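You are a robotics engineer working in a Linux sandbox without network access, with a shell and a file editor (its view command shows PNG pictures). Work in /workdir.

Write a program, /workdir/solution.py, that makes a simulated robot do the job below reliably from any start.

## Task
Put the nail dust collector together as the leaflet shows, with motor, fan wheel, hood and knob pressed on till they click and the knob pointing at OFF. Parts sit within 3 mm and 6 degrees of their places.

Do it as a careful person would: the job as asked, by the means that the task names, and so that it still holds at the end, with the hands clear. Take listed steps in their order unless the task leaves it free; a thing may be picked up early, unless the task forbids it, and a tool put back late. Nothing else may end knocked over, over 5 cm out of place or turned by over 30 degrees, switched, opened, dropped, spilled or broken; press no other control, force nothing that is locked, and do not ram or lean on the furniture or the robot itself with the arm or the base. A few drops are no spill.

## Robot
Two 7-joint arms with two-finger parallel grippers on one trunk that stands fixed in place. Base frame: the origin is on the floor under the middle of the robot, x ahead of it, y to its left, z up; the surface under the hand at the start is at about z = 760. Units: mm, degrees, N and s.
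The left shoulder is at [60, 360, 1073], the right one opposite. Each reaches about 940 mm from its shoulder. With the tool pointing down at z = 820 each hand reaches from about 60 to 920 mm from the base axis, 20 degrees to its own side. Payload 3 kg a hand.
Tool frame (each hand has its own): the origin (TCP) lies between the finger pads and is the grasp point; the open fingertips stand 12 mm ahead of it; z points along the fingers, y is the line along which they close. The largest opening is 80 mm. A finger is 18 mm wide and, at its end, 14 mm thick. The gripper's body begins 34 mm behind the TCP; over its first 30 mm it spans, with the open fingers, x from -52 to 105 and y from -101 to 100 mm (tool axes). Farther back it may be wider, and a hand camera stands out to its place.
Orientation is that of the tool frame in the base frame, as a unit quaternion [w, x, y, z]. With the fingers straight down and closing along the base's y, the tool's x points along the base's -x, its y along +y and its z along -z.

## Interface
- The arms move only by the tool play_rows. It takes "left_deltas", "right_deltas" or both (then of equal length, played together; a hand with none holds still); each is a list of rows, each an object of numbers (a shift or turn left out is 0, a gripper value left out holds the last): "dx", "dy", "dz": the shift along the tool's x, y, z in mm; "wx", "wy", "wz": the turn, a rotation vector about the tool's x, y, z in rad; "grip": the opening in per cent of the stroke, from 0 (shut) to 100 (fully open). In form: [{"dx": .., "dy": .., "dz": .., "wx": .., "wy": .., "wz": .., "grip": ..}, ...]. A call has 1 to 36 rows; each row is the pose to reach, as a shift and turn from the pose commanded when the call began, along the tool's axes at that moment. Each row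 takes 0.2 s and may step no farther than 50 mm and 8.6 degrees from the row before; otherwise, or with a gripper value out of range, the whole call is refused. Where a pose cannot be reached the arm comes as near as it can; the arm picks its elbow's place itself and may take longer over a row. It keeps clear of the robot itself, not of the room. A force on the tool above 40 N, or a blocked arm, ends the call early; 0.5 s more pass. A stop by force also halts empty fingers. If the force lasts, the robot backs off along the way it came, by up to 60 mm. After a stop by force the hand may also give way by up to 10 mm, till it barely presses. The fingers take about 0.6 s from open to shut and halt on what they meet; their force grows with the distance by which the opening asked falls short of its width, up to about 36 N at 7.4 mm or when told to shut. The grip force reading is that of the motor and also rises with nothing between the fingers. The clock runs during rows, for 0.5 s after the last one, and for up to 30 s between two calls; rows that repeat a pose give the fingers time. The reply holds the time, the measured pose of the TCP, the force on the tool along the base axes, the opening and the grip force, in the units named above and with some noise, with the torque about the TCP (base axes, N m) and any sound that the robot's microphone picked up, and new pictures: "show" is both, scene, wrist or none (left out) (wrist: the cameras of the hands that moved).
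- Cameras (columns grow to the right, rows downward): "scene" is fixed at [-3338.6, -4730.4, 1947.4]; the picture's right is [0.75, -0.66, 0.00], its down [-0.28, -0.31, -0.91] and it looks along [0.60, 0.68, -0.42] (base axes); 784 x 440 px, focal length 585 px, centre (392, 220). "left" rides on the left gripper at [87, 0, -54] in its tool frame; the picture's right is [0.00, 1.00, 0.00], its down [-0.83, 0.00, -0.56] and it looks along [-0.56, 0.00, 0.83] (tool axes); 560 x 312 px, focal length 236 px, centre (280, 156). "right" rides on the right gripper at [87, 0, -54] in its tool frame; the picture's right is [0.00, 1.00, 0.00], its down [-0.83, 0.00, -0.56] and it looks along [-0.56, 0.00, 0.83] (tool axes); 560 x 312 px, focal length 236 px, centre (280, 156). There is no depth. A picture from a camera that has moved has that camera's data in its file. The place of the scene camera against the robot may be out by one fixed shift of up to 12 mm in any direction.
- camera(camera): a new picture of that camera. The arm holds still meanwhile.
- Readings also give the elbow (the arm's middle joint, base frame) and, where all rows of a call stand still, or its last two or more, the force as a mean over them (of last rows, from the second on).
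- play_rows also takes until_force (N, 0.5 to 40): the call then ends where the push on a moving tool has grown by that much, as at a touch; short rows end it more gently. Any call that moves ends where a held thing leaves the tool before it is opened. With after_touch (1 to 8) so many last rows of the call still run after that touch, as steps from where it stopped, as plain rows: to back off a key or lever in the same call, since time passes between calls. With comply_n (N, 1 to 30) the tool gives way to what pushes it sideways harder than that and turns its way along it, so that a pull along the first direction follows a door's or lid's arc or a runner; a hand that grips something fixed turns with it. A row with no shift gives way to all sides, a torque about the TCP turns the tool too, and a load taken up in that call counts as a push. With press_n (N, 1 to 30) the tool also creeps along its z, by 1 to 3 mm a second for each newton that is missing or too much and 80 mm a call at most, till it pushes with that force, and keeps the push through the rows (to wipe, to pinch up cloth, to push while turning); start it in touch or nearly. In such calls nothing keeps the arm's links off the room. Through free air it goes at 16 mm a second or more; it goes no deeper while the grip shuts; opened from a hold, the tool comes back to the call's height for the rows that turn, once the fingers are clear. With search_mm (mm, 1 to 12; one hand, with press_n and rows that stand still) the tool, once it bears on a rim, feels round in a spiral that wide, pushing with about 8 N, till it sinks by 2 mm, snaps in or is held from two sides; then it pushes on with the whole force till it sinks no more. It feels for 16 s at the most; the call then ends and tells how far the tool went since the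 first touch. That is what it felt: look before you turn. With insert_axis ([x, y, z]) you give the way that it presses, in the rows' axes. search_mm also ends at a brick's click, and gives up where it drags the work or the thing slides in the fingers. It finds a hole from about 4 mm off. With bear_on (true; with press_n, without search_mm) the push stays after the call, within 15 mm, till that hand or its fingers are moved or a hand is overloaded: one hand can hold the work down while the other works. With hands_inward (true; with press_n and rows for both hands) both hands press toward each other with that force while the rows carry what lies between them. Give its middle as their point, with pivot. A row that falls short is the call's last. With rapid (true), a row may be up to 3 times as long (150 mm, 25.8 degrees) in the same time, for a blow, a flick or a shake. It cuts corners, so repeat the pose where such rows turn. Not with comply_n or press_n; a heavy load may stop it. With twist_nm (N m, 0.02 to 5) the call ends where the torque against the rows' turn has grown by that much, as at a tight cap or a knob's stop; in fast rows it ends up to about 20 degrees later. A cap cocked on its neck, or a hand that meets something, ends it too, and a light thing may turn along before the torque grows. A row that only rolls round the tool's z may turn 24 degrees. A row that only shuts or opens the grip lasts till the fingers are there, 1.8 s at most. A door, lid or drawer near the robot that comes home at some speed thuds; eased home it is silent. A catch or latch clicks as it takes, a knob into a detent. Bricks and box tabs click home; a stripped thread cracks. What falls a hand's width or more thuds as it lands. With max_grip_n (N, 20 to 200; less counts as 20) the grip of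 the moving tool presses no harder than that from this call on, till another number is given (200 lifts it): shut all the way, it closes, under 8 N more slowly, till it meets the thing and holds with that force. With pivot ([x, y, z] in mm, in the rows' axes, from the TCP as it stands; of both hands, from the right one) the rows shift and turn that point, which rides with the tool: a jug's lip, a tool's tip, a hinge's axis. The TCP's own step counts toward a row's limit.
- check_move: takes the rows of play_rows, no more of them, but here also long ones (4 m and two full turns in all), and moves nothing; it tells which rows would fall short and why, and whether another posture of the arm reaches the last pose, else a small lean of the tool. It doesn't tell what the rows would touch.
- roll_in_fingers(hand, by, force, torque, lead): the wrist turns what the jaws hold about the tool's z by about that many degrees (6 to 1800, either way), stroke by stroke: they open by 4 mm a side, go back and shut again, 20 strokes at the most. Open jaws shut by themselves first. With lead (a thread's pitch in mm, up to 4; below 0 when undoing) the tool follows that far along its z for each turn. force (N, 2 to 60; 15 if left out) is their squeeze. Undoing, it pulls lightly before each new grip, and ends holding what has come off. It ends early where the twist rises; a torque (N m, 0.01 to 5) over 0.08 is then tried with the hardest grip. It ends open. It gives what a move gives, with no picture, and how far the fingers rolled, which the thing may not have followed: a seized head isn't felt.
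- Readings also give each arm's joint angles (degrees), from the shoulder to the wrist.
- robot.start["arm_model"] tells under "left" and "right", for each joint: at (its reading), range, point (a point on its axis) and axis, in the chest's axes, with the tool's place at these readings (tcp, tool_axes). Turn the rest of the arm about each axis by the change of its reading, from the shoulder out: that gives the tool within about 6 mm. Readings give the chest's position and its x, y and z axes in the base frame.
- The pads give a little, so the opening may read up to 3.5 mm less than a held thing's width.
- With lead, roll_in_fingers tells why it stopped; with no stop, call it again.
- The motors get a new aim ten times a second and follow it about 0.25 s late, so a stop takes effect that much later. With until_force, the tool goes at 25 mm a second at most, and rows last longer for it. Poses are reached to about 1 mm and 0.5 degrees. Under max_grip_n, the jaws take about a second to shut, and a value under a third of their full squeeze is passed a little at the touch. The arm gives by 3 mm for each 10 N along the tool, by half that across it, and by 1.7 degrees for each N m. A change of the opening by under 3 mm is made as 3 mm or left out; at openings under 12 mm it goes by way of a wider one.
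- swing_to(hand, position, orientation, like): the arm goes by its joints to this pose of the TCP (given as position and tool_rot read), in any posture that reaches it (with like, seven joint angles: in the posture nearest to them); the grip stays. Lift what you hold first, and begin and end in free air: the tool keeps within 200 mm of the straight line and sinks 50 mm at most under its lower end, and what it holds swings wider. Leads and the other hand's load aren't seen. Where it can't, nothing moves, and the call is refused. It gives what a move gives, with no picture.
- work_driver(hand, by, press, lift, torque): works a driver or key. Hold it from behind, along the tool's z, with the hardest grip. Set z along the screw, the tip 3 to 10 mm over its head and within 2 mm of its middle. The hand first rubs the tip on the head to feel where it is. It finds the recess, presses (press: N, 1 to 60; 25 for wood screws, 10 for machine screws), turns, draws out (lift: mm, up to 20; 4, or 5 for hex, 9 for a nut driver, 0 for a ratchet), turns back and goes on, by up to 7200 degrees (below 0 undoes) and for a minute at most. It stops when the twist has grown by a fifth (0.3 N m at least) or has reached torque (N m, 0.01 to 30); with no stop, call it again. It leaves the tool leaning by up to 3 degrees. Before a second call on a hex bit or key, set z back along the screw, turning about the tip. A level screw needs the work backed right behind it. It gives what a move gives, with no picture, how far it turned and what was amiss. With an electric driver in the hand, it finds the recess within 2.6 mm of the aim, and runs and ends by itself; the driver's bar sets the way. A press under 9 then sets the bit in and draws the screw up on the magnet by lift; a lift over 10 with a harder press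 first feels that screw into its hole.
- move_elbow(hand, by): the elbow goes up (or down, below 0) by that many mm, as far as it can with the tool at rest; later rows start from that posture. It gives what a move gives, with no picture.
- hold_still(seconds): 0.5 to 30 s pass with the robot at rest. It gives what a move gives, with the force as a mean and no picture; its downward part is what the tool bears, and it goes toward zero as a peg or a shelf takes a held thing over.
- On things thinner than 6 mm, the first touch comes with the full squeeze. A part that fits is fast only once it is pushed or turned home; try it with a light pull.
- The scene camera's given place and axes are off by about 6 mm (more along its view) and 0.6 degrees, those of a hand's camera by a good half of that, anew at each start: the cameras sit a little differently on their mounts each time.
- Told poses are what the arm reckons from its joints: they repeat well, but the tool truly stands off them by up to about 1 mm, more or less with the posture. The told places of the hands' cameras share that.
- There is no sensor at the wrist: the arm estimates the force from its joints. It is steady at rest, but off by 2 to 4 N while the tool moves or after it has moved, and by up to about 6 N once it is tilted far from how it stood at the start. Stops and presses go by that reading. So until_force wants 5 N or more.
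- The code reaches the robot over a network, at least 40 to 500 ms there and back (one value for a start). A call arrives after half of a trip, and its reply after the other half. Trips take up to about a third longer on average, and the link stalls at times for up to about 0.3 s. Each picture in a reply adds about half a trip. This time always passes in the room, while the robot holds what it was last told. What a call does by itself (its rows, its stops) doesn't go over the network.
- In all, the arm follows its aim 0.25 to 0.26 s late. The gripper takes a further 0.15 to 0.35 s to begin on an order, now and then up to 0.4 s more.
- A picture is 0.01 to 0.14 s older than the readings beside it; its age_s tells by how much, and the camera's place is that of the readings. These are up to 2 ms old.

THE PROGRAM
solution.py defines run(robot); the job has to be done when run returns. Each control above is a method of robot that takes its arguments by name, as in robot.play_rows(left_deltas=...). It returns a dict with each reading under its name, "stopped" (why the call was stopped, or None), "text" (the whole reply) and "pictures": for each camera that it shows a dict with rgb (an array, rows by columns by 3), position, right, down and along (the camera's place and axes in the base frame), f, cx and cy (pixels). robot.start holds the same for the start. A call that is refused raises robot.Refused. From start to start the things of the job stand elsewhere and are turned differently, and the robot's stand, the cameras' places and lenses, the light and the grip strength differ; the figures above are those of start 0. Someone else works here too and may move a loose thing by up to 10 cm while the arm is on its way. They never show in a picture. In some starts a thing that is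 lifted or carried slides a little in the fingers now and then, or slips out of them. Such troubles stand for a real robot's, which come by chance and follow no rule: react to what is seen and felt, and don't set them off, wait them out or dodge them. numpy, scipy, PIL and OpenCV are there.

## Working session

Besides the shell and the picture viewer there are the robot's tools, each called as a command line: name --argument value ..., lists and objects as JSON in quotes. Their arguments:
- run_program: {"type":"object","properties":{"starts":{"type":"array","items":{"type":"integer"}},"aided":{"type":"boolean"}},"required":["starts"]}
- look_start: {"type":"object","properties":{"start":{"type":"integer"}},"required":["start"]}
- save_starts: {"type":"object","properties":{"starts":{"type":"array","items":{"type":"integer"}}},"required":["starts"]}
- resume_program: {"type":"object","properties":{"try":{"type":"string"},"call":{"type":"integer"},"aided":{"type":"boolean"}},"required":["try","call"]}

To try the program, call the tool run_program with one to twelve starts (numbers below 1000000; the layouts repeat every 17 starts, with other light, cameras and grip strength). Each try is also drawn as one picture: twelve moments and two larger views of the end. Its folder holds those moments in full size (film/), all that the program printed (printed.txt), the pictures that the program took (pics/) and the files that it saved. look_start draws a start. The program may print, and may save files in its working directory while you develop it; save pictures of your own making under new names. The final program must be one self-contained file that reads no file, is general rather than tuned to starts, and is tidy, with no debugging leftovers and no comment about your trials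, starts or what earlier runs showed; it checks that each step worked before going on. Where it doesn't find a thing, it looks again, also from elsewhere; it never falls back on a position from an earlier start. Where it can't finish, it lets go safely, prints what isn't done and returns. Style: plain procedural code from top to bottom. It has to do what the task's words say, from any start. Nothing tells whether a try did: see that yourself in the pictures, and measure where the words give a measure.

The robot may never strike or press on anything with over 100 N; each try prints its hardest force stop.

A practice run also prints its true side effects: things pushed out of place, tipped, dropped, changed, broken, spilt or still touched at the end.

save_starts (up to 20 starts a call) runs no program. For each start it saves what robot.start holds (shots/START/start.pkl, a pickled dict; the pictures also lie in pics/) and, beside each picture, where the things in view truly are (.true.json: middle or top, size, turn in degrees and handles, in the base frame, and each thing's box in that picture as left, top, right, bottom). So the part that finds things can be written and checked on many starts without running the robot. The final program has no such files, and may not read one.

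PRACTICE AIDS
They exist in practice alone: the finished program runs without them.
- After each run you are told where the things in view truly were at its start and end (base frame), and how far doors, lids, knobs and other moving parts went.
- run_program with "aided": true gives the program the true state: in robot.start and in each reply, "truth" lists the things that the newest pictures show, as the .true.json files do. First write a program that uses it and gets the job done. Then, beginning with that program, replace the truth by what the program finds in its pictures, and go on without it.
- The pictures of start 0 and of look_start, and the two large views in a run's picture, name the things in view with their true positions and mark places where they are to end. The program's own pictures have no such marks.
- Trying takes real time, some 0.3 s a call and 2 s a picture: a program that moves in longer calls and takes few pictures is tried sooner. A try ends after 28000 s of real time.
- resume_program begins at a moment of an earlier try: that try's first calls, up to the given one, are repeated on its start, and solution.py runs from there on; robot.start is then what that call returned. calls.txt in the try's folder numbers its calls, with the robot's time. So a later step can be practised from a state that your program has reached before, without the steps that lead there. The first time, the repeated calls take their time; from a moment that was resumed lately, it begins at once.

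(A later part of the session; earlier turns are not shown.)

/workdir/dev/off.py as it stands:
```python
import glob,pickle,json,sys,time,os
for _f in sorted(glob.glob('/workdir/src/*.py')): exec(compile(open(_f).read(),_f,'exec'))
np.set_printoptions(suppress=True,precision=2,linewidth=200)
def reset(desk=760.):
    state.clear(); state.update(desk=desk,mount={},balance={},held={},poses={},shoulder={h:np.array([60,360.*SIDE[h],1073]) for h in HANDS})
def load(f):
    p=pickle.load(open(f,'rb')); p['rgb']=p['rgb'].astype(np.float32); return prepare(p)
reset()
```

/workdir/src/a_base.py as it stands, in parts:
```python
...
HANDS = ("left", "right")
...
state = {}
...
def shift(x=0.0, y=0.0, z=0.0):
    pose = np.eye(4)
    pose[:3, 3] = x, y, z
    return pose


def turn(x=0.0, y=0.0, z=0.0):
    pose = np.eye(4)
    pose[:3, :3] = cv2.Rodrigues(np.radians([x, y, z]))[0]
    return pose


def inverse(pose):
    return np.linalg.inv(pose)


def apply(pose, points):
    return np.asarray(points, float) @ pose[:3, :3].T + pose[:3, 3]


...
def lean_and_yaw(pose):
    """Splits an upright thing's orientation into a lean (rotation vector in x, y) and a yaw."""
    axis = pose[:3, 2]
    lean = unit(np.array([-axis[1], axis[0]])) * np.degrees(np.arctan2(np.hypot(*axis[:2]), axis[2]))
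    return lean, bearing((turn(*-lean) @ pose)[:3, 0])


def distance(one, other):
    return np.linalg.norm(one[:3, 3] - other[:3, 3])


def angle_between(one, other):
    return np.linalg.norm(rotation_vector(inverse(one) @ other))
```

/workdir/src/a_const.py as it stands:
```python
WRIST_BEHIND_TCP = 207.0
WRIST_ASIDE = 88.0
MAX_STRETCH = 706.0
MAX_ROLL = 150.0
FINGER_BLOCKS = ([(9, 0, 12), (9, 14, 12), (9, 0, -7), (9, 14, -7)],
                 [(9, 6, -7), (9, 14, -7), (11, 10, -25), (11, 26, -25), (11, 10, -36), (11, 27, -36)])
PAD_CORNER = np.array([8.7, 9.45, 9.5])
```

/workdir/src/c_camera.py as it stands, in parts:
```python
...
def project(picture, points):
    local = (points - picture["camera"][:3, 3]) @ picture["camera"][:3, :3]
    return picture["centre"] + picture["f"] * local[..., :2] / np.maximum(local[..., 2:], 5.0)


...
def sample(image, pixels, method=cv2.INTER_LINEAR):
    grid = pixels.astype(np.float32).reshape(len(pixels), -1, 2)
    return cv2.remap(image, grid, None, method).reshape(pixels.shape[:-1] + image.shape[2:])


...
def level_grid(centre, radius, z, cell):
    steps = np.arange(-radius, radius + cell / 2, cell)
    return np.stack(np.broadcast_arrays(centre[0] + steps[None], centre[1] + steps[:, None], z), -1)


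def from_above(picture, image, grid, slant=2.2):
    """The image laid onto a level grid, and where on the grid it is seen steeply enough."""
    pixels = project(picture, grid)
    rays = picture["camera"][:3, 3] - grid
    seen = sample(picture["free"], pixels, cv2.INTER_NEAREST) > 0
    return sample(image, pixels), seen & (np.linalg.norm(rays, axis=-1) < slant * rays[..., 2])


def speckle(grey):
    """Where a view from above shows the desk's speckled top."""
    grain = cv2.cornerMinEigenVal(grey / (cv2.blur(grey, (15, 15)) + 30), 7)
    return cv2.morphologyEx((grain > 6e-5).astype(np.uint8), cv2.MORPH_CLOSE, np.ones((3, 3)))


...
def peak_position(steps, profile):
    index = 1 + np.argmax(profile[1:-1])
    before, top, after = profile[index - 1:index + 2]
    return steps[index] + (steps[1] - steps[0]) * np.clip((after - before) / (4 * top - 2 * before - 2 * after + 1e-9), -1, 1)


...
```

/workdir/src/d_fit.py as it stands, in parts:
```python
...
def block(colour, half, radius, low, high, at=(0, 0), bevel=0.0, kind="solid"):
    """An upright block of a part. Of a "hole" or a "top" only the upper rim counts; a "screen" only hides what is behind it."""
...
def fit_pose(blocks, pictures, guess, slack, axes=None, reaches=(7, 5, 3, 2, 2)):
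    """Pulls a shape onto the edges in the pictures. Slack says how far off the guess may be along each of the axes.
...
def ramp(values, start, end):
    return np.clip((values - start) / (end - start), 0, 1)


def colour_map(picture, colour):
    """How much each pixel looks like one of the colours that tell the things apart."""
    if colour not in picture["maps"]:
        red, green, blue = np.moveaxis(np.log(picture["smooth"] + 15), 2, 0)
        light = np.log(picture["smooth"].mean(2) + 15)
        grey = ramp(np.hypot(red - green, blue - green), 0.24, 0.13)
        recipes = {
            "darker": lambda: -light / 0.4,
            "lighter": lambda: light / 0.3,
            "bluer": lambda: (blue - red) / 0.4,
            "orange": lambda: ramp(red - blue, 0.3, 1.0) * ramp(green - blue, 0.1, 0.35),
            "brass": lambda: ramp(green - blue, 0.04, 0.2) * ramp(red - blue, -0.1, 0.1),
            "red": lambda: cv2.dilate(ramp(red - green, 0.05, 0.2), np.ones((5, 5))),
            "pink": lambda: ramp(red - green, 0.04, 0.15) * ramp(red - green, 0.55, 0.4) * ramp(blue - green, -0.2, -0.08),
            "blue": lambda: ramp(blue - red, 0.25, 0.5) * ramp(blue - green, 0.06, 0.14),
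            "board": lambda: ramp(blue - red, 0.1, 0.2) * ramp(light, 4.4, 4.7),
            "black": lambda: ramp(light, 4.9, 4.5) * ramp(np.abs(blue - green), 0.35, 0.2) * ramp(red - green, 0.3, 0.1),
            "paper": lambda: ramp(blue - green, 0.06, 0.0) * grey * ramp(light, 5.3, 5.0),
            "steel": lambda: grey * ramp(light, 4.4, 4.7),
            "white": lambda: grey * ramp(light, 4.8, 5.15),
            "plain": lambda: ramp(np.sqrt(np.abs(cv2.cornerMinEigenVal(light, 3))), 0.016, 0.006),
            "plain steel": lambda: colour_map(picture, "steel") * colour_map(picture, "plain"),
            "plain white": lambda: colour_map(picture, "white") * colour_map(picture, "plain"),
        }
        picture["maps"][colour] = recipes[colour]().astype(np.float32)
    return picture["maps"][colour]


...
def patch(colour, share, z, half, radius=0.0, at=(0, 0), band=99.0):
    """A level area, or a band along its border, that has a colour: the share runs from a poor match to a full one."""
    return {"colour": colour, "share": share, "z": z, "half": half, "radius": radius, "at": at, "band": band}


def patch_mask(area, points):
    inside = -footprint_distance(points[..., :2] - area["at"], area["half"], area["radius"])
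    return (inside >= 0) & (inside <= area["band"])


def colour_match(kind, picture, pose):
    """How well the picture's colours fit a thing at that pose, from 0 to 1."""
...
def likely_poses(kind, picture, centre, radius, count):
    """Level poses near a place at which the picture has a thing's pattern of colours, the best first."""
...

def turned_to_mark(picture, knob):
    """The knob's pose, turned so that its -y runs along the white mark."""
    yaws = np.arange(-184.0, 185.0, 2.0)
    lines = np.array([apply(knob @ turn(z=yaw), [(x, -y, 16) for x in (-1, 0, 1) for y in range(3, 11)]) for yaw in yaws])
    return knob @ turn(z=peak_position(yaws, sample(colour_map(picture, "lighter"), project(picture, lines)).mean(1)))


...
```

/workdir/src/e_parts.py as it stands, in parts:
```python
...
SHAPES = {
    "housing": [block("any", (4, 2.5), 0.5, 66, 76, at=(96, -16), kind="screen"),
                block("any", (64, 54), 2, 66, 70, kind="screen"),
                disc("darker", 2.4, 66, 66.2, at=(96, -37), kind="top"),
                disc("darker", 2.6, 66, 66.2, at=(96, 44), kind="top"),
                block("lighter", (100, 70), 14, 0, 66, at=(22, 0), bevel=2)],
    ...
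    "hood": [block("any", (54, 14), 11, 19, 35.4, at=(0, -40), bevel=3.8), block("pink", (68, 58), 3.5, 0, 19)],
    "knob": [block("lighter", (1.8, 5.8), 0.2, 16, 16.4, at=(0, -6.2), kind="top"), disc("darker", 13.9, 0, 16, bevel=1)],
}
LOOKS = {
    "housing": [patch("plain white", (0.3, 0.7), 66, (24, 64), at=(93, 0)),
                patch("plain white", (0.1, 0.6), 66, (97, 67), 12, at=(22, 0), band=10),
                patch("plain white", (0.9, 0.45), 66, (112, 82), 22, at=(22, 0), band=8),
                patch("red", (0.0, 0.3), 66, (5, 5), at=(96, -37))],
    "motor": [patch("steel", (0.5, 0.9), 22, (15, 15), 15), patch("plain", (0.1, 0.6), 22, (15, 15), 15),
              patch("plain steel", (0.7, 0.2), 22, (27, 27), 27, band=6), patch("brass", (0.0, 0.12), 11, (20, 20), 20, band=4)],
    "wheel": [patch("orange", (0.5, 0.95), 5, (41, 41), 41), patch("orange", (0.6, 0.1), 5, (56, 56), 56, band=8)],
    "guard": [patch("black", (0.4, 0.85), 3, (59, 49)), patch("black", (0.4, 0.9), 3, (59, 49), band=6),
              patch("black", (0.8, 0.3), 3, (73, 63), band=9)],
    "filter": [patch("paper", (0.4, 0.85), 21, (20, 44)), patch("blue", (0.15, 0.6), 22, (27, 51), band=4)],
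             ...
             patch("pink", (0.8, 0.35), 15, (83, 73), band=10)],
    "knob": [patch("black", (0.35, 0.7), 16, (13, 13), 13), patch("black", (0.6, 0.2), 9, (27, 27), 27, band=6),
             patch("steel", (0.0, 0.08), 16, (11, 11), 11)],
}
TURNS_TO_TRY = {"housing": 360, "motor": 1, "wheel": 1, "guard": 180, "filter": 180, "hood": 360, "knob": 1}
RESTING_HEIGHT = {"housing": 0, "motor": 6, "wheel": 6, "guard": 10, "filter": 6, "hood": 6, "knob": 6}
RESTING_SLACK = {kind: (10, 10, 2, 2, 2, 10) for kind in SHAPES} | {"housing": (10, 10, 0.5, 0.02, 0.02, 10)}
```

View /workdir/out/a.png

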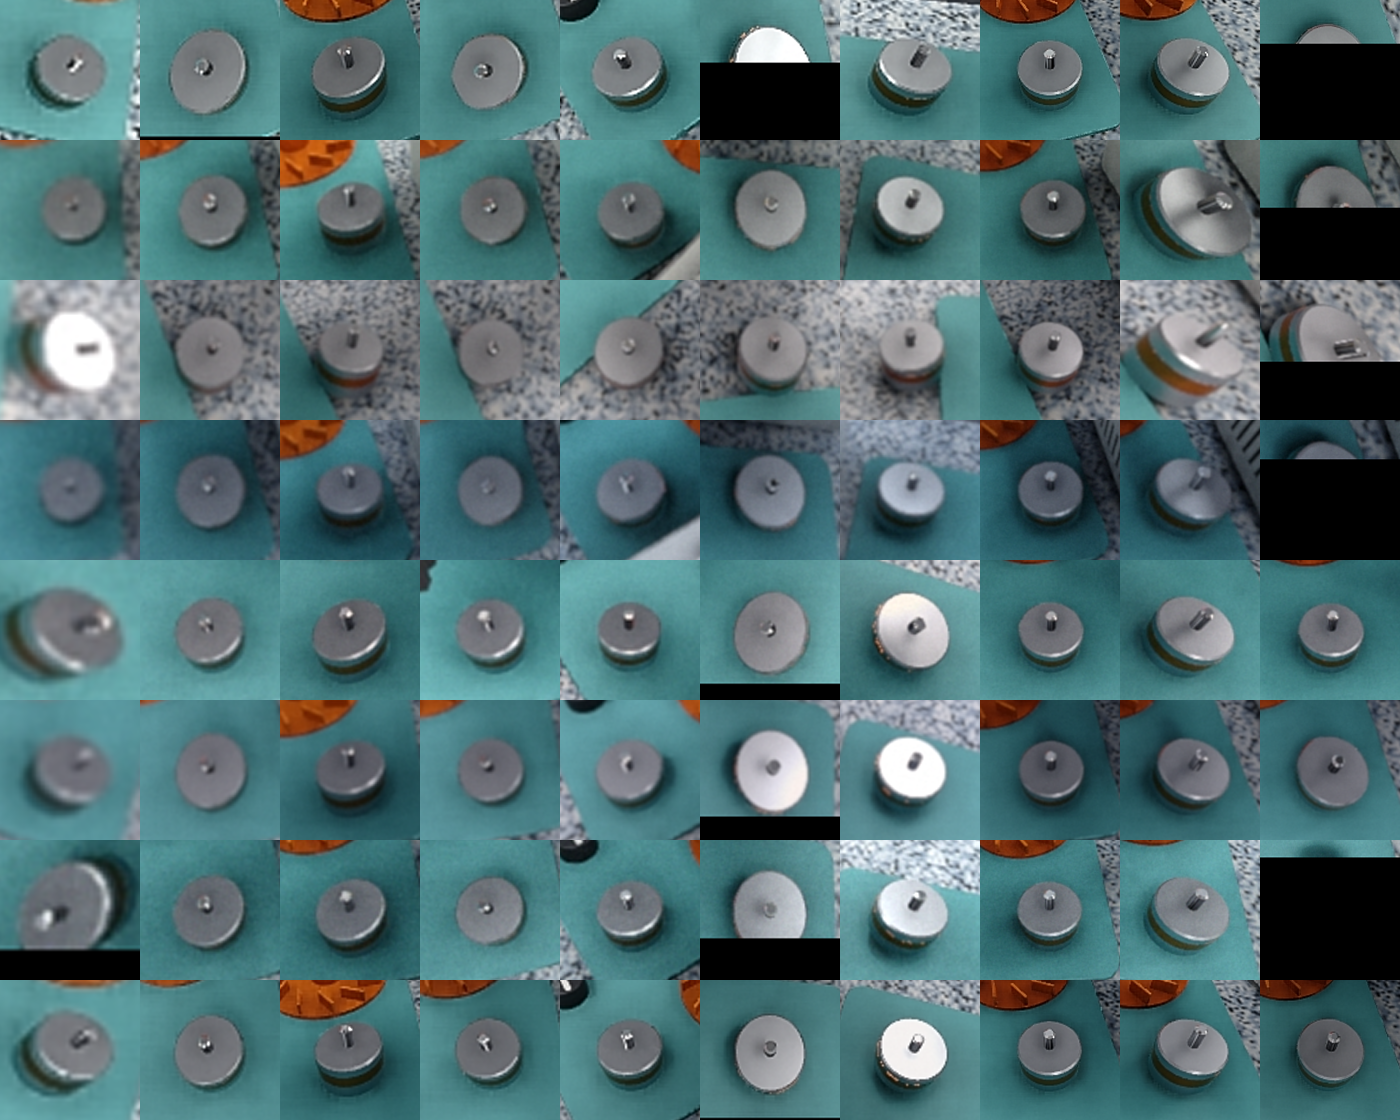

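```bash
cd /workdir && python3 - <<'E'
s=open('src/d_fit.py').read()
s=s[:s.index('def turned_to_mark')]+'''def turned_to_mark(pictures, knob):
    """The knob's pose, turned so that its -y runs along the white mark."""
    yaws = np.arange(-184.0, 185.0, 2.0)
    lines = np.array([apply(knob @ turn(z=yaw), [(x, -y, 16) for x in (-1, 0, 1) for y in range(3, 11)]) for yaw in yaws])
    light = sum(sample(colour_map(picture, "lighter"), project(picture, lines)).mean(1) for picture in pictures)
    return knob @ turn(z=peak_position(yaws, light))


def share_in_view(kind, picture, pose):
    points = apply(pose, SHAPES[kind][-1]["rings"][-1])
    rays = picture["camera"][:3, 3] - points
    steep = np.linalg.norm(rays, axis=1) < MAX_SLANT * rays[:, 2]
    return np.mean(steep * sample(picture["free"], project(picture, points), cv2.INTER_NEAREST))


def match(kind, pictures, guess, slack, axes=None):
    """Fits a thing to those pictures that show it; gives a score from 0 to 1 and the pose."""
    pictures = [picture for picture in pictures if share_in_view(kind, picture, guess) > 0.15]
    if not pictures:
        return 0.0, guess
    if kind == "knob":
        marked = turned_to_mark(pictures, fit_pose(SHAPES[kind][1:], pictures, guess, slack, axes)[0])
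        guess = guess @ turn(z=lean_and_yaw(inverse(guess) @ marked)[1])
    pose, edges = fit_pose(SHAPES[kind], pictures, guess, slack, axes)
    weights = np.array([share_in_view(kind, picture, pose) ** 2 for picture in pictures])
    colours = [colour_match(kind, picture, pose) for picture in pictures]
    return weights @ (edges * colours) / (weights.sum() + 0.02), pose


def search(kind, pictures, centre, radius):
    """Poses at which the pictures show a thing of that kind, each with its score, the best first."""
    seen = [match(kind, [picture], guess, RESTING_SLACK[kind])
            for picture in pictures for guess in likely_poses(kind, picture, centre, radius, 4)]
    distinct = []
    for score, pose in sorted(seen, key=lambda each: -each[0]):
        if score > 0.15 and not any(distance(pose, other) < 12 and angle_between(pose, other) < 15 for other in distinct):
            distinct.append(pose)
    return sorted((match(kind, pictures, pose, RESTING_SLACK[kind]) for pose in distinct[:8]), key=lambda each: -each[0])


'''
s=s.replace('''            "plain steel": lambda: colour_map(picture, "steel") * colour_map(picture, "plain"),
''','''            "cream": lambda: ramp(red - blue, 0.05, 0.13) * ramp(red - green, 0.2, 0.12) * ramp(light, 4.4, 4.7),
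            "speckled": lambda: speckle(picture["smooth"].mean(2)) * cv2.blur(grey * ramp(light, 4.3, 4.7), (5, 5)),
            "ground": lambda: np.maximum(colour_map(picture, "board"), colour_map(picture, "speckled")),
''')
open('src/d_fit.py','w').write(s)
s=open('src/c_camera.py').read()
s=s.replace('slant=2.2','slant=MAX_SLANT'); open('src/c_camera.py','w').write(s)
open('src/a_const.py','a').write('MAX_SLANT = 2.2\n')
s=open('src/e_parts.py').read()
a=s.index('    "motor": [patch'); b=s.index('    "wheel": [patch')
s=s[:a]+'''    "motor": [patch("steel", (0.5, 0.9), 22, (16, 16), 16, band=10), patch("plain", (0.0, 0.4), 22, (14, 14), 14, band=6),
              patch("ground", (0.2, 0.55), 22, (28, 28), 28, band=8)],
'''+s[b:]
s=s.replace('''patch("black", (0.8, 0.3), 3, (73, 63), band=9)]''','''patch("ground", (0.15, 0.55), 3, (76, 66), band=12)]''')
s=s.replace('''patch("black", (0.6, 0.2), 9, (27, 27), 27, band=6)''','''patch("ground", (0.25, 0.65), 9, (28, 28), 28, band=8)''')
s=s.replace('''(11, 11), 11)],
}''','''(11, 11), 11)],
    "leaflet": [patch("cream", (0.3, 0.8), 1, (22, 90), at=(-24, 0)), patch("ground", (0.2, 0.8), 1, (12, 95), at=(14, 0)),
                patch("ground", (0.1, 0.7), 1, (40, 8), at=(-40, -106))],
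}''')
s=s.replace('''bevel=1)],
}''','''bevel=1)],
    "leaflet": [*(block("any", (210, 8), 1, z, z + 30, at=(-210, 0.525 * z - 88), kind="screen") for z in range(0, 270, 30)),
                block("cream", (210, 96), 1, 0, 1, at=(-210, 0), kind="top")],
}''')
s=s.replace('"knob": 1}','"knob": 1, "leaflet": 360}').replace('"knob": 6}','"knob": 6, "leaflet": 0}')
s=s.replace('''| {"housing": (10, 10, 0.5, 0.02, 0.02, 10)}''','''| {"housing": (10, 10, 0.5, 0.02, 0.02, 10), "leaflet": (10, 10, 0.1, 0.02, 0.02, 10), "guard": (10, 10, 3, 6, 6, 10)}''')
open('src/e_parts.py','w').write(s)
E
cat > dev/t10.py <<'E'
exec(open('/workdir/dev/off.py').read())
NM={'housing':('dust collector h',(21.5,0,38)),'motor':('fan motor',(0,0,17)),'wheel':('fan wheel',(0,0,10.5)),'guard':('fan guard',(0,0,7.5)),'filter':('filter',(0,0,11)),'hood':('grille',(0,0,17.5)),'knob':('speed',(0,0,8.2)),'leaflet':('dust collector l',(-210,0,132.5))}
def err(kind,pose,T):
    c=apply(pose,NM[kind][1]); ts=[t for t in (T.values() if isinstance(T,dict) else T) if t['name'].startswith(NM[kind][0])]
    if not ts: return np.full(4,999.)
    t=min(ts,key=lambda t:np.linalg.norm(c-t['centre'])); per=dict(motor=1e-3,wheel=1e-3,guard=180,filter=180).get(kind,360)
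    return np.r_[c-t['centre'],(lean_and_yaw(pose)[1]-t['yaw']+per/2)%per-per/2]
if __name__=='__main__':
  for k in sys.argv[2:] or list(NM):
    print(k)
    for d in sorted(glob.glob('runs/00[68]*')):
        reset(); M=pickle.load(open(d+'/mounts.pk','rb')); T=json.load(open(d+'/truth.json')); state['mount']={h:M[h][0] for h in HANDS}; state['desk']=M['left'][1]
        ps=[load(f) for g in sys.argv[1].split(',') for f in sorted(glob.glob(d+f'/{g}.pkl'))]
        t0=time.time(); F=search(k,ps,*((T['dust collector housing']['centre'],520) if k!='leaflet' else (T['fan guard']['centre'],260)))
        print('  ',d[-2:],'%.1fs'%(time.time()-t0),'  '.join('%.2f %s'%(s,err(k,P,T).round().astype(int).tolist()) for s,P in F[:4]))
E
(timeout 500 python3 dev/t10.py 's?,cl?' motor guard knob leaflet > out/1.txt & timeout 500 python3 dev/t10.py 's?,cl?' housing hood filter > out/2.txt; wait); cat out/1.txt out/2.txt
```

```text
motor
   17 1.8s 0.75 [0, 1, 0, 0]  0.31 [316, -368, 2, 0]  0.30 [306, -354, 1, 0]  0.26 [103, -212, 1, 0]
   18 1.6s 0.51 [447, -437, 1, 0]  0.26 [62, -35, 1, 0]  0.24 [-42, -121, -1, 0]  0.23 [82, -48, 1, 0]
   19 1.6s 0.70 [-1, 0, 0, 0]  0.30 [225, -317, 4, 0]  0.24 [88, -197, 4, 0]  0.22 [63, -123, 4, 0]
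   20 1.7s 0.27 [156, -98, -3, 0]  0.27 [358, -456, 1, 0]  0.23 [192, -121, -2, 0]  0.21 [170, -19, -1, 0]
   21 1.5s 0.67 [0, 0, -2, 0]  0.26 [-45, -547, -1, 0]  0.25 [54, -248, -2, 0]  0.24 [32, -258, -3, 0]
   22 1.7s 0.69 [0, 0, -1, 0]  0.27 [100, -207, 2, 0]  0.24 [102, -124, 0, 0]  0.22 [104, -167, 0, 0]
   27 1.5s 0.29 [458, -21, -2, 0]  0.27 [479, -28, -1, 0]  0.26 [138, -65, 0, 0]  0.24 [374, -376, 0, 0]
   29 1.6s 0.74 [0, 1, -1, 0]  0.33 [213, -405, 0, 0]  0.24 [154, 255, -3, 0]  0.23 [-82, -166, 1, 0]
guard
   17 3.8s 0.80 [0, 1, 1, 0]  0.80 [0, 1, 1, 0]  0.31 [1, 0, 0, -84]  0.12 [-242, -251, 1, 84]
   18 3.7s 0.71 [1, 0, -1, 0]  0.26 [-10, 27, -1, 3]  0.25 [10, 1, -2, -87]  0.23 [-152, -165, -11, -5]
   19 3.8s 0.65 [0, -1, -2, 1]  0.64 [0, -1, -2, 1]  0.48 [4, 12, -3, -3]  0.33 [10, 9, -4, 90]
   20 3.8s 0.69 [0, 1, -2, 0]  0.31 [-11, -9, -2, -90]  0.28 [-11, -9, -3, 90]  0.25 [-10, 8, -1, -89]
   21 3.8s 0.64 [1, 1, -1, 0]  0.32 [6, -9, -7, -86]  0.22 [-3, 15, 0, 89]  0.18 [-7, -19, -6, 0]
   22 3.9s 0.54 [1, 1, -1, 0]  0.23 [10, 28, 0, 1]  0.15 [-17, -5, 2, 88]  0.12 [-204, -215, 4, 10]
   27 3.6s 0.73 [-1, 3, -2, 0]  0.33 [-141, -272, -9, 11]  0.24 [-114, -321, -2, 60]  0.24 [-114, -321, -2, 60]
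   29 3.7s 0.81 [0, 1, -1, 0]  0.62 [-1, -5, 0, 3]  0.28 [-5, 11, -5, -88]  0.18 [-341, -17, -4, -3]
knob
   17 1.9s 0.98 [0, 0, 0, -1]  0.38 [445, -212, 1, -3]  0.31 [2, -677, 0, 119]  0.11 [78, -180, -4, 166]
   18 1.9s 0.82 [1, -1, 0, 1]  0.21 [-9, -674, -2, 49]  0.13 [9, -152, -3, -151]  0.11 [-153, -80, -2, 122]
   19 1.9s 0.74 [-1, 0, 0, 4]  0.25 [3, -691, 1, 88]  0.11 [67, -263, -3, 179]  0.11 [3, -640, 0, 92]
   20 1.8s 0.83 [0, 0, -1, 1]  0.17 [141, -96, -2, 101]  0.15 [-99, -24, -2, 0]  0.15 [36, -113, 4, 3]
   21 1.9s 0.60 [1, 0, -1, 0]  0.13 [-39, -169, -6, 112]  0.09 [-318, -355, -1, -116]  0.08 [-55, -159, -1, 2]
   22 2.0s 0.70 [1, 0, 0, -1]  0.32 [-223, -477, -1, -55]  0.13 [69, 153, 0, -176]  0.10 [-111, -98, 0, 101]
   27 1.9s 0.98 [0, 1, -1, 1]  0.25 [327, -538, -4, 7]  0.20 [319, -478, -1, 4]  0.15 [132, -602, 0, 59]
   29 2.1s 0.70 [0, 0, 0, 1]  0.17 [58, -148, -2, -102]  0.11 [78, -148, -4, -101]  0.10 [25, -140, -2, -58]
leaflet
   17 2.2s 0.33 [0, 0, 0, 1]
   18 2.2s 0.66 [1, 2, 0, 1]  0.31 [-22, -5, 0, 1]
   19 2.1s 0.18 [7, 7, 0, 0]
   20 2.2s 0.73 [3, 3, -1, 0]  0.59 [5, 4, -1, -1]
   21 2.3s 0.39 [5, 1, -1, 0]  0.39 [5, 1, -1, 0]  0.18 [31, -14, -1, 0]  0.04 [13, -207, -1, -89]
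   22 2.1s 0.62 [9, 1, 0, -2]
   27 2.0s 0.00 [-5, -6, -1, 5]
   29 2.1s 0.38 [10, 0, -1, -1]  0.11 [88, -251, -1, -123]
housing
   17 6.5s 0.73 [0, 0, 1, 0]  0.16 [6, 18, 1, -13]  0.13 [-2, -27, 1, 19]  0.11 [6, -25, 1, 0]
   18 5.9s 0.77 [0, -1, 1, 0]  0.19 [-15, -2, 1, 10]  0.15 [-26, -4, 1, 18]  0.03 [53, -31, 0, -84]
   19 6.4s 0.65 [0, 0, -1, -1]  0.22 [8, 8, -1, 7]  0.19 [-11, -8, 0, -10]  0.13 [17, 22, 0, 19]
   20 6.4s 0.72 [0, -1, -1, -1]  0.21 [-4, -12, -1, -9]  0.18 [3, 15, -1, 10]  0.14 [-9, -21, -1, -16]
   21 6.0s 0.70 [1, -1, -1, 0]  0.25 [5, -9, -1, -6]  0.24 [-7, 9, -1, 8]  0.14 [-15, 17, -1, 16]
   22 6.2s 0.69 [0, 0, 0, 0]  0.36 [4, -3, 0, -3]  0.21 [-12, 8, 0, 11]  0.15 [-30, 16, 0, 24]
   27 5.8s 0.70 [0, 0, 0, 1]  0.14 [-13, -10, -2, 12]  0.14 [14, 4, -1, -9]  0.04 [26, -55, -1, 71]
   29 5.9s 0.68 [0, 0, 0, 0]  0.07 [-3, -31, 0, -2]  0.05 [-9, -68, 0, 49]  0.03 [47, -1, 1, 175]
hood
   17 7.0s 0.79 [0, 1, 0, 0]  0.44 [-1, -4, 6, -2]  0.21 [2, 66, -1, 178]  0.21 [0, 33, 1, 180]
   18 7.2s 0.63 [1, -1, 2, -1]  0.31 [10, -29, -1, 3]  0.17 [-38, -23, -4, -90]  0.13 [-46, 2, -3, -91]
   19 7.0s 0.63 [1, 1, 1, 0]  0.38 [-5, -6, 3, 5]  0.32 [-9, -27, -3, 2]  0.27 [14, 30, 0, 178]
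   20 6.8s 0.69 [0, 0, 0, 0]  0.62 [0, 1, 0, 0]  0.15 [-22, 63, 1, -89]  0.10 [11, 73, 1, -85]
   21 6.6s 0.78 [0, -1, -1, -1]  0.40 [-2, -9, 5, -1]  0.23 [409, 631, -1, 149]  0.20 [-42, 12, -3, -90]
   22 6.8s 0.70 [0, 1, 0, 0]  0.70 [0, 1, 0, 0]  0.70 [0, 1, 0, 0]  0.27 [-12, 28, 0, 1]
   27 6.7s 0.65 [0, 0, 1, 0]  0.25 [21, -55, 1, -180]  0.21 [12, -30, 1, -180]  0.18 [22, 18, 5, -91]
   29 6.7s 0.82 [0, 0, -1, 0]  0.25 [-12, -10, -1, 0]  0.24 [28, 21, -2, 179]  0.17 [43, 3, -3, 176]
filter
   17 1.9s 0.71 [1, -1, 1, 0]  0.70 [1, -1, 1, 1]  0.50 [1, -2, 0, 0]  0.28 [17, -9, 0, 1]
   18 2.0s 0.51 [0, -1, 3, 0]  0.35 [1, -1, 2, 1]  0.34 [1, -2, 2, 1]  0.18 [-3, 15, 0, -1]
   19 2.1s 0.72 [0, 0, 0, 0]  0.41 [0, 0, 0, 0]  0.41 [0, 0, 0, 0]  0.16 [12, -19, 0, 0]
   20 1.9s 0.52 [0, -1, 0, 1]  0.52 [0, -1, 0, 1]  0.33 [0, -1, 0, 1]  0.33 [0, -1, 0, 1]
   21 1.7s 0.72 [-2, -1, -2, -1]  0.40 [-36, 14, -2, 0]  0.28 [-1, -3, -2, -2]
   22 1.8s 0.75 [1, 1, 0, 0]  0.55 [0, 0, 0, 1]  0.54 [0, 0, 0, 1]  0.25 [27, -3, 1, 0]
   27 1.8s 0.39 [0, 1, 1, 0]  0.34 [0, 1, 1, 1]  0.34 [0, 1, 1, 1]
   29 1.8s 0.65 [0, -1, 0, -2]  0.61 [1, -1, 0, 0]  0.61 [1, -1, 0, 0]  0.61 [1, -1, 0, 0]
```

```bash
cd /workdir && cat > dev/t11.py <<'E'
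exec(open('/workdir/dev/t10.py').read().split("if __name__")[0])
def shares(kind,picture,pose):
    out=[]
    for area in LOOKS[kind]:
        points = level_grid(area["at"], max(area["half"]), area["z"], 1.5)
        pixels = project(picture, apply(pose, points[patch_mask(area, points)]))
        seen = sample(picture["free"], pixels, cv2.INTER_NEAREST) > 0
        out.append(sample(colour_map(picture, area["colour"]), pixels)[seen].sum() / max(seen.sum(), 1))
    return out
if __name__=='__main__':
  k=sys.argv[2]; A=[];B=[]
  for d in sorted(glob.glob('runs/00[68]*')):
    reset(); M=pickle.load(open(d+'/mounts.pk','rb')); T=json.load(open(d+'/truth.json')); state['mount']={h:M[h][0] for h in HANDS}; state['desk']=M['left'][1]
    for f in [f for g in sys.argv[1].split(',') for f in sorted(glob.glob(d+f'/{g}.pkl'))]:
        p=load(f)
        for t in T.values():
            if t['name'].startswith(NM[k][0]):
                P=shift(*t['centre'])@turn(z=t['yaw'])@shift(*-np.array(NM[k][1]))
                if share_in_view(k,p,P)>(.7 if k!='leaflet' else .15):
                    P,e=fit_pose(SHAPES[k],[p],P,RESTING_SLACK[k]); A.append(shares(k,p,P)+[e[0],np.linalg.norm(p['camera'][:3,3]-P[:3,3])])
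        for g in likely_poses(k,p,T['dust collector housing']['centre'],520,4):
            P,e=fit_pose(SHAPES[k],[p],g,RESTING_SLACK[k])
            if np.abs(err(k,P,T)).max()>15: B.append(shares(k,p,P)+[e[0],np.linalg.norm(p['camera'][:3,3]-P[:3,3])])
  A=np.array(A);B=np.array(B)
  for n,X in(('true near',A[A[:,-1]<330]),('true far',A[A[:,-1]>=330]),('false near',B[B[:,-1]<330]),('false far',B[B[:,-1]>=330])):
    if len(X): print(n,len(X)); print(np.percentile(X,[0,10,50,90,100],axis=0).T)
E
python3 dev/t11.py 's?,cl?,motor,knob' motor;python3 dev/t11.py 's?,cl?,cr?,cass*' filter
```

```text
true near 62
[[  0.99   1.     1.     1.     1.  ]
 [  0.46   0.64   0.79   0.93   0.98]
 [  0.3    0.61   0.82   0.98   1.  ]
 [  0.43   0.61   0.69   0.9    0.96]
 [169.67 186.37 261.7  302.4  324.54]]
true far 13
[[  0.98   0.98   1.     1.     1.  ]
 [  0.08   0.2    0.45   0.6    0.72]
 [  0.68   0.84   0.92   0.99   1.  ]
 [  0.59   0.62   0.74   0.89   0.92]
 [331.49 479.94 534.29 625.5  676.31]]
false near 106
[[  0.93   1.     1.     1.     1.  ]
 [  0.41   0.69   0.81   0.93   1.  ]
 [  0.38   0.65   0.84   0.95   1.  ]
 [  0.06   0.11   0.23   0.31   0.36]
 [178.72 228.42 283.4  316.79 329.95]]
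false far 189
[[  0.96   1.     1.     1.     1.  ]
 [  0.39   0.72   0.85   0.95   0.99]
 [  0.73   0.85   0.97   1.     1.  ]
 [  0.03   0.16   0.25   0.34   0.51]
 [330.57 342.95 436.7  715.95 947.33]]
true near 54
[[  0.69   0.81   0.93   0.99   1.  ]
 [  0.46   0.56   0.77   0.92   0.95]
 [  0.66   0.75   0.83   0.92   0.96]
 [172.39 181.28 281.4  324.5  329.4 ]]
true far 54
[[  0.04   0.75   0.9    0.96   0.99]
 [  0.16   0.37   0.67   0.83   0.97]
 [  0.6    0.69   0.76   0.87   0.92]
 [330.02 336.07 374.77 653.21 724.99]]
false near 108
[[  0.     0.     0.68   0.88   0.99]
 [  0.06   0.37   0.54   0.81   0.96]
 [  0.     0.14   0.42   0.59   0.92]
 [158.39 182.65 256.58 319.28 328.92]]
false far 227
[[   0.      0.      0.      0.69    0.96]
 [   0.      0.      0.      0.73    0.98]
 [   0.      0.      0.      0.48    0.68]
 [ 330.36  359.78  673.33  871.13 1228.41]]
```

```bash
cd /workdir && cat > dev/t12.py <<'E'
exec(open('/workdir/dev/t10.py').read().split("if __name__")[0])
rows=[]
for d in ('runs/008_start18','runs/008_start19','runs/008_start20','runs/008_start27'):
    reset(); M=pickle.load(open(d+'/mounts.pk','rb')); state['mount']={h:M[h][0] for h in HANDS}
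    p=load(d+'/cl2.pkl'); light=np.log(p['smooth'].mean(2)+15)
    g=np.hypot(*np.gradient(light)); g=cv2.medianBlur(g,3)
    rows.append(np.hstack([np.clip(p['smooth'],0,255),np.dstack([colour_map(p,'plain'),colour_map(p,'ground'),colour_map(p,'cream')])*255,np.dstack([ramp(g,.03,.012)]*3)*255])[::-1,::-1,::-1])
cv2.imwrite('out/a.png',np.vstack(rows).astype(np.uint8))
E
python3 dev/t12.py
```

```text
(no output)
```

View /workdir/out/a.png

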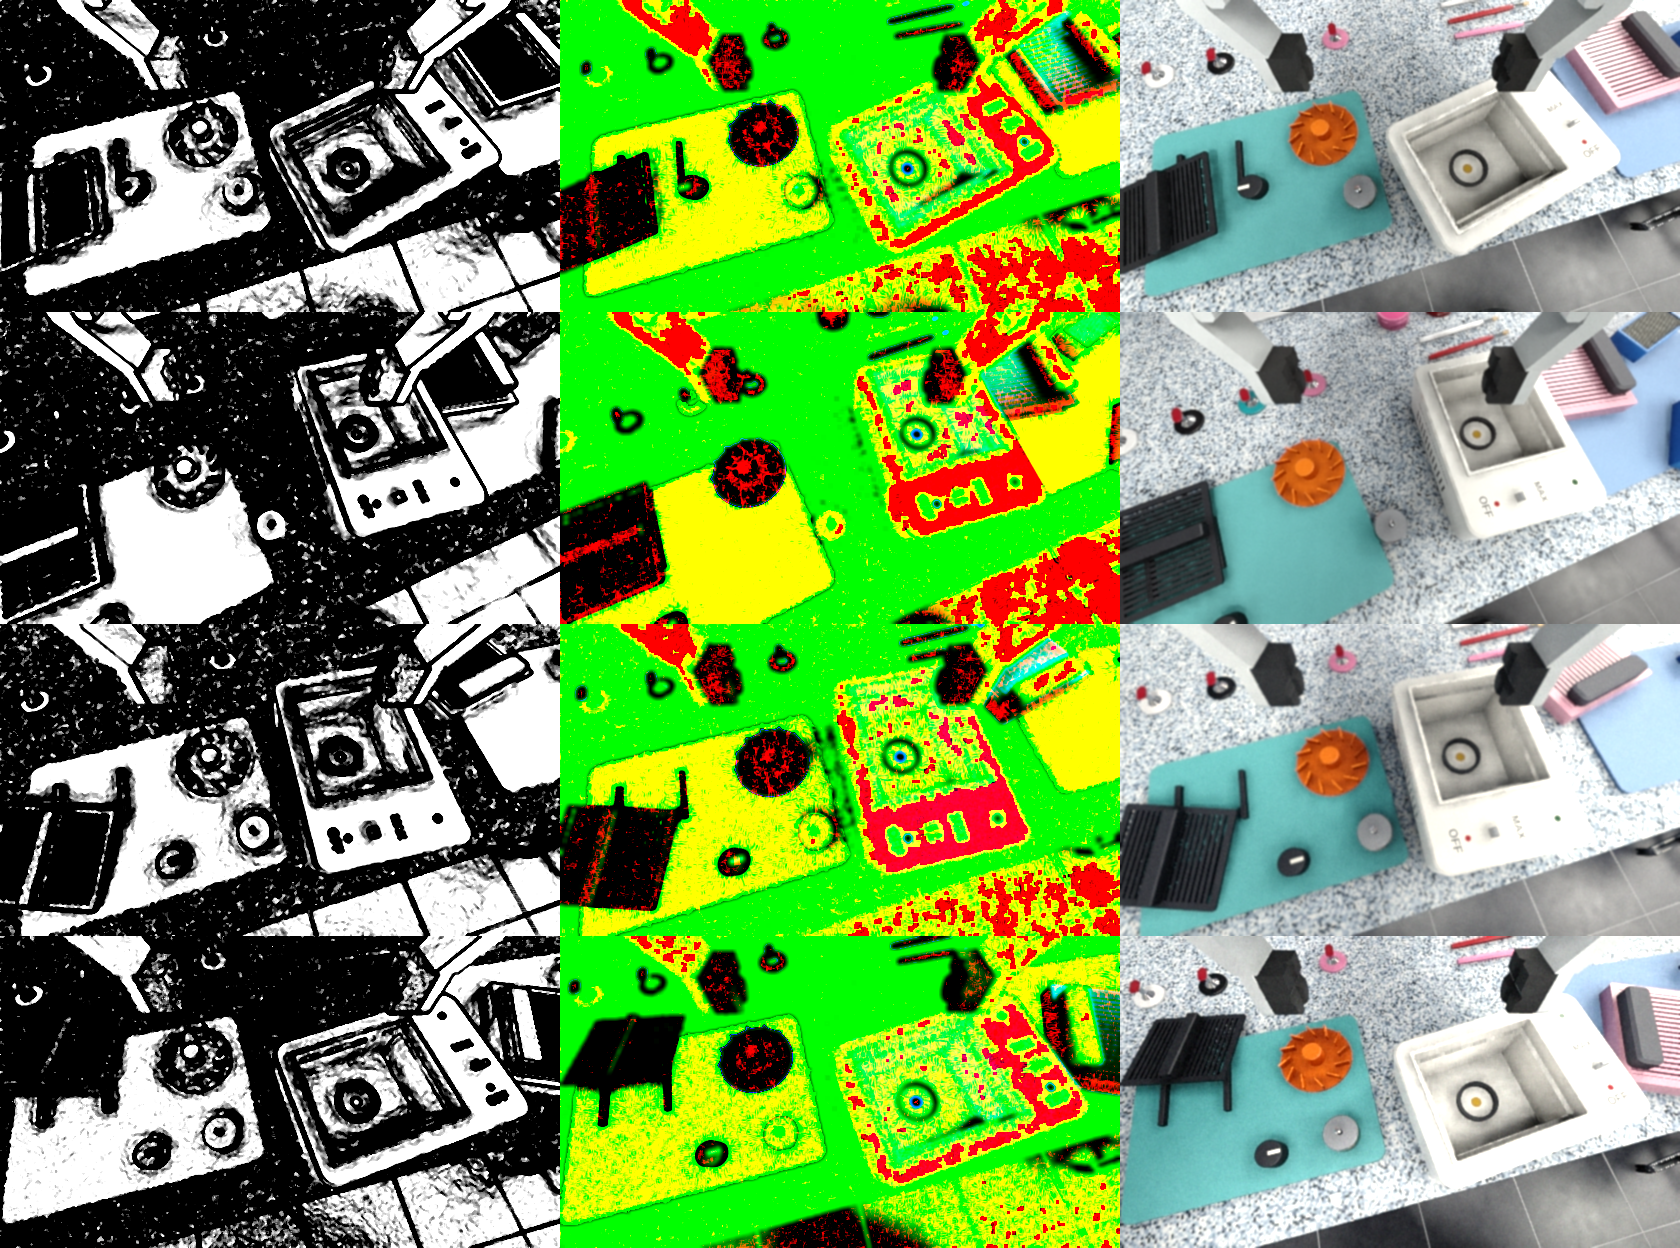

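```bash
cd /workdir && cat > dev/t12.py <<'E'
exec(open('/workdir/dev/t10.py').read().split("if __name")[0])
rows=[]
for d in ('runs/008_start18','runs/008_start20','runs/008_start27','runs/008_start22'):
    reset(); M=pickle.load(open(d+'/mounts.pk','rb')); state['mount']={h:M[h][0] for h in HANDS}; r=[]
    for n in('s0','cr2','knob'):
        p=load(d+f'/{n}.pkl'); grey=cv2.GaussianBlur(p['rgb'].mean(2),(0,0),.8)
        g=np.log10(np.abs(cv2.cornerMinEigenVal(grey / (cv2.blur(grey, (15, 15)) + 30), 7))+1e-9)
        pal=np.array([(0,0,0),(255,0,0),(0,160,0),(0,255,255),(0,0,255),(255,255,255)],np.uint8)
        r.append(pal[np.digitize(g,np.log10([6e-5,2e-4,5e-4,1e-3,2e-3]))][::-1,::-1])
    rows.append(np.hstack(r))
cv2.imwrite('out/a.png',np.vstack(rows))
E
python3 dev/t12.py
```

```text
(no output)
```

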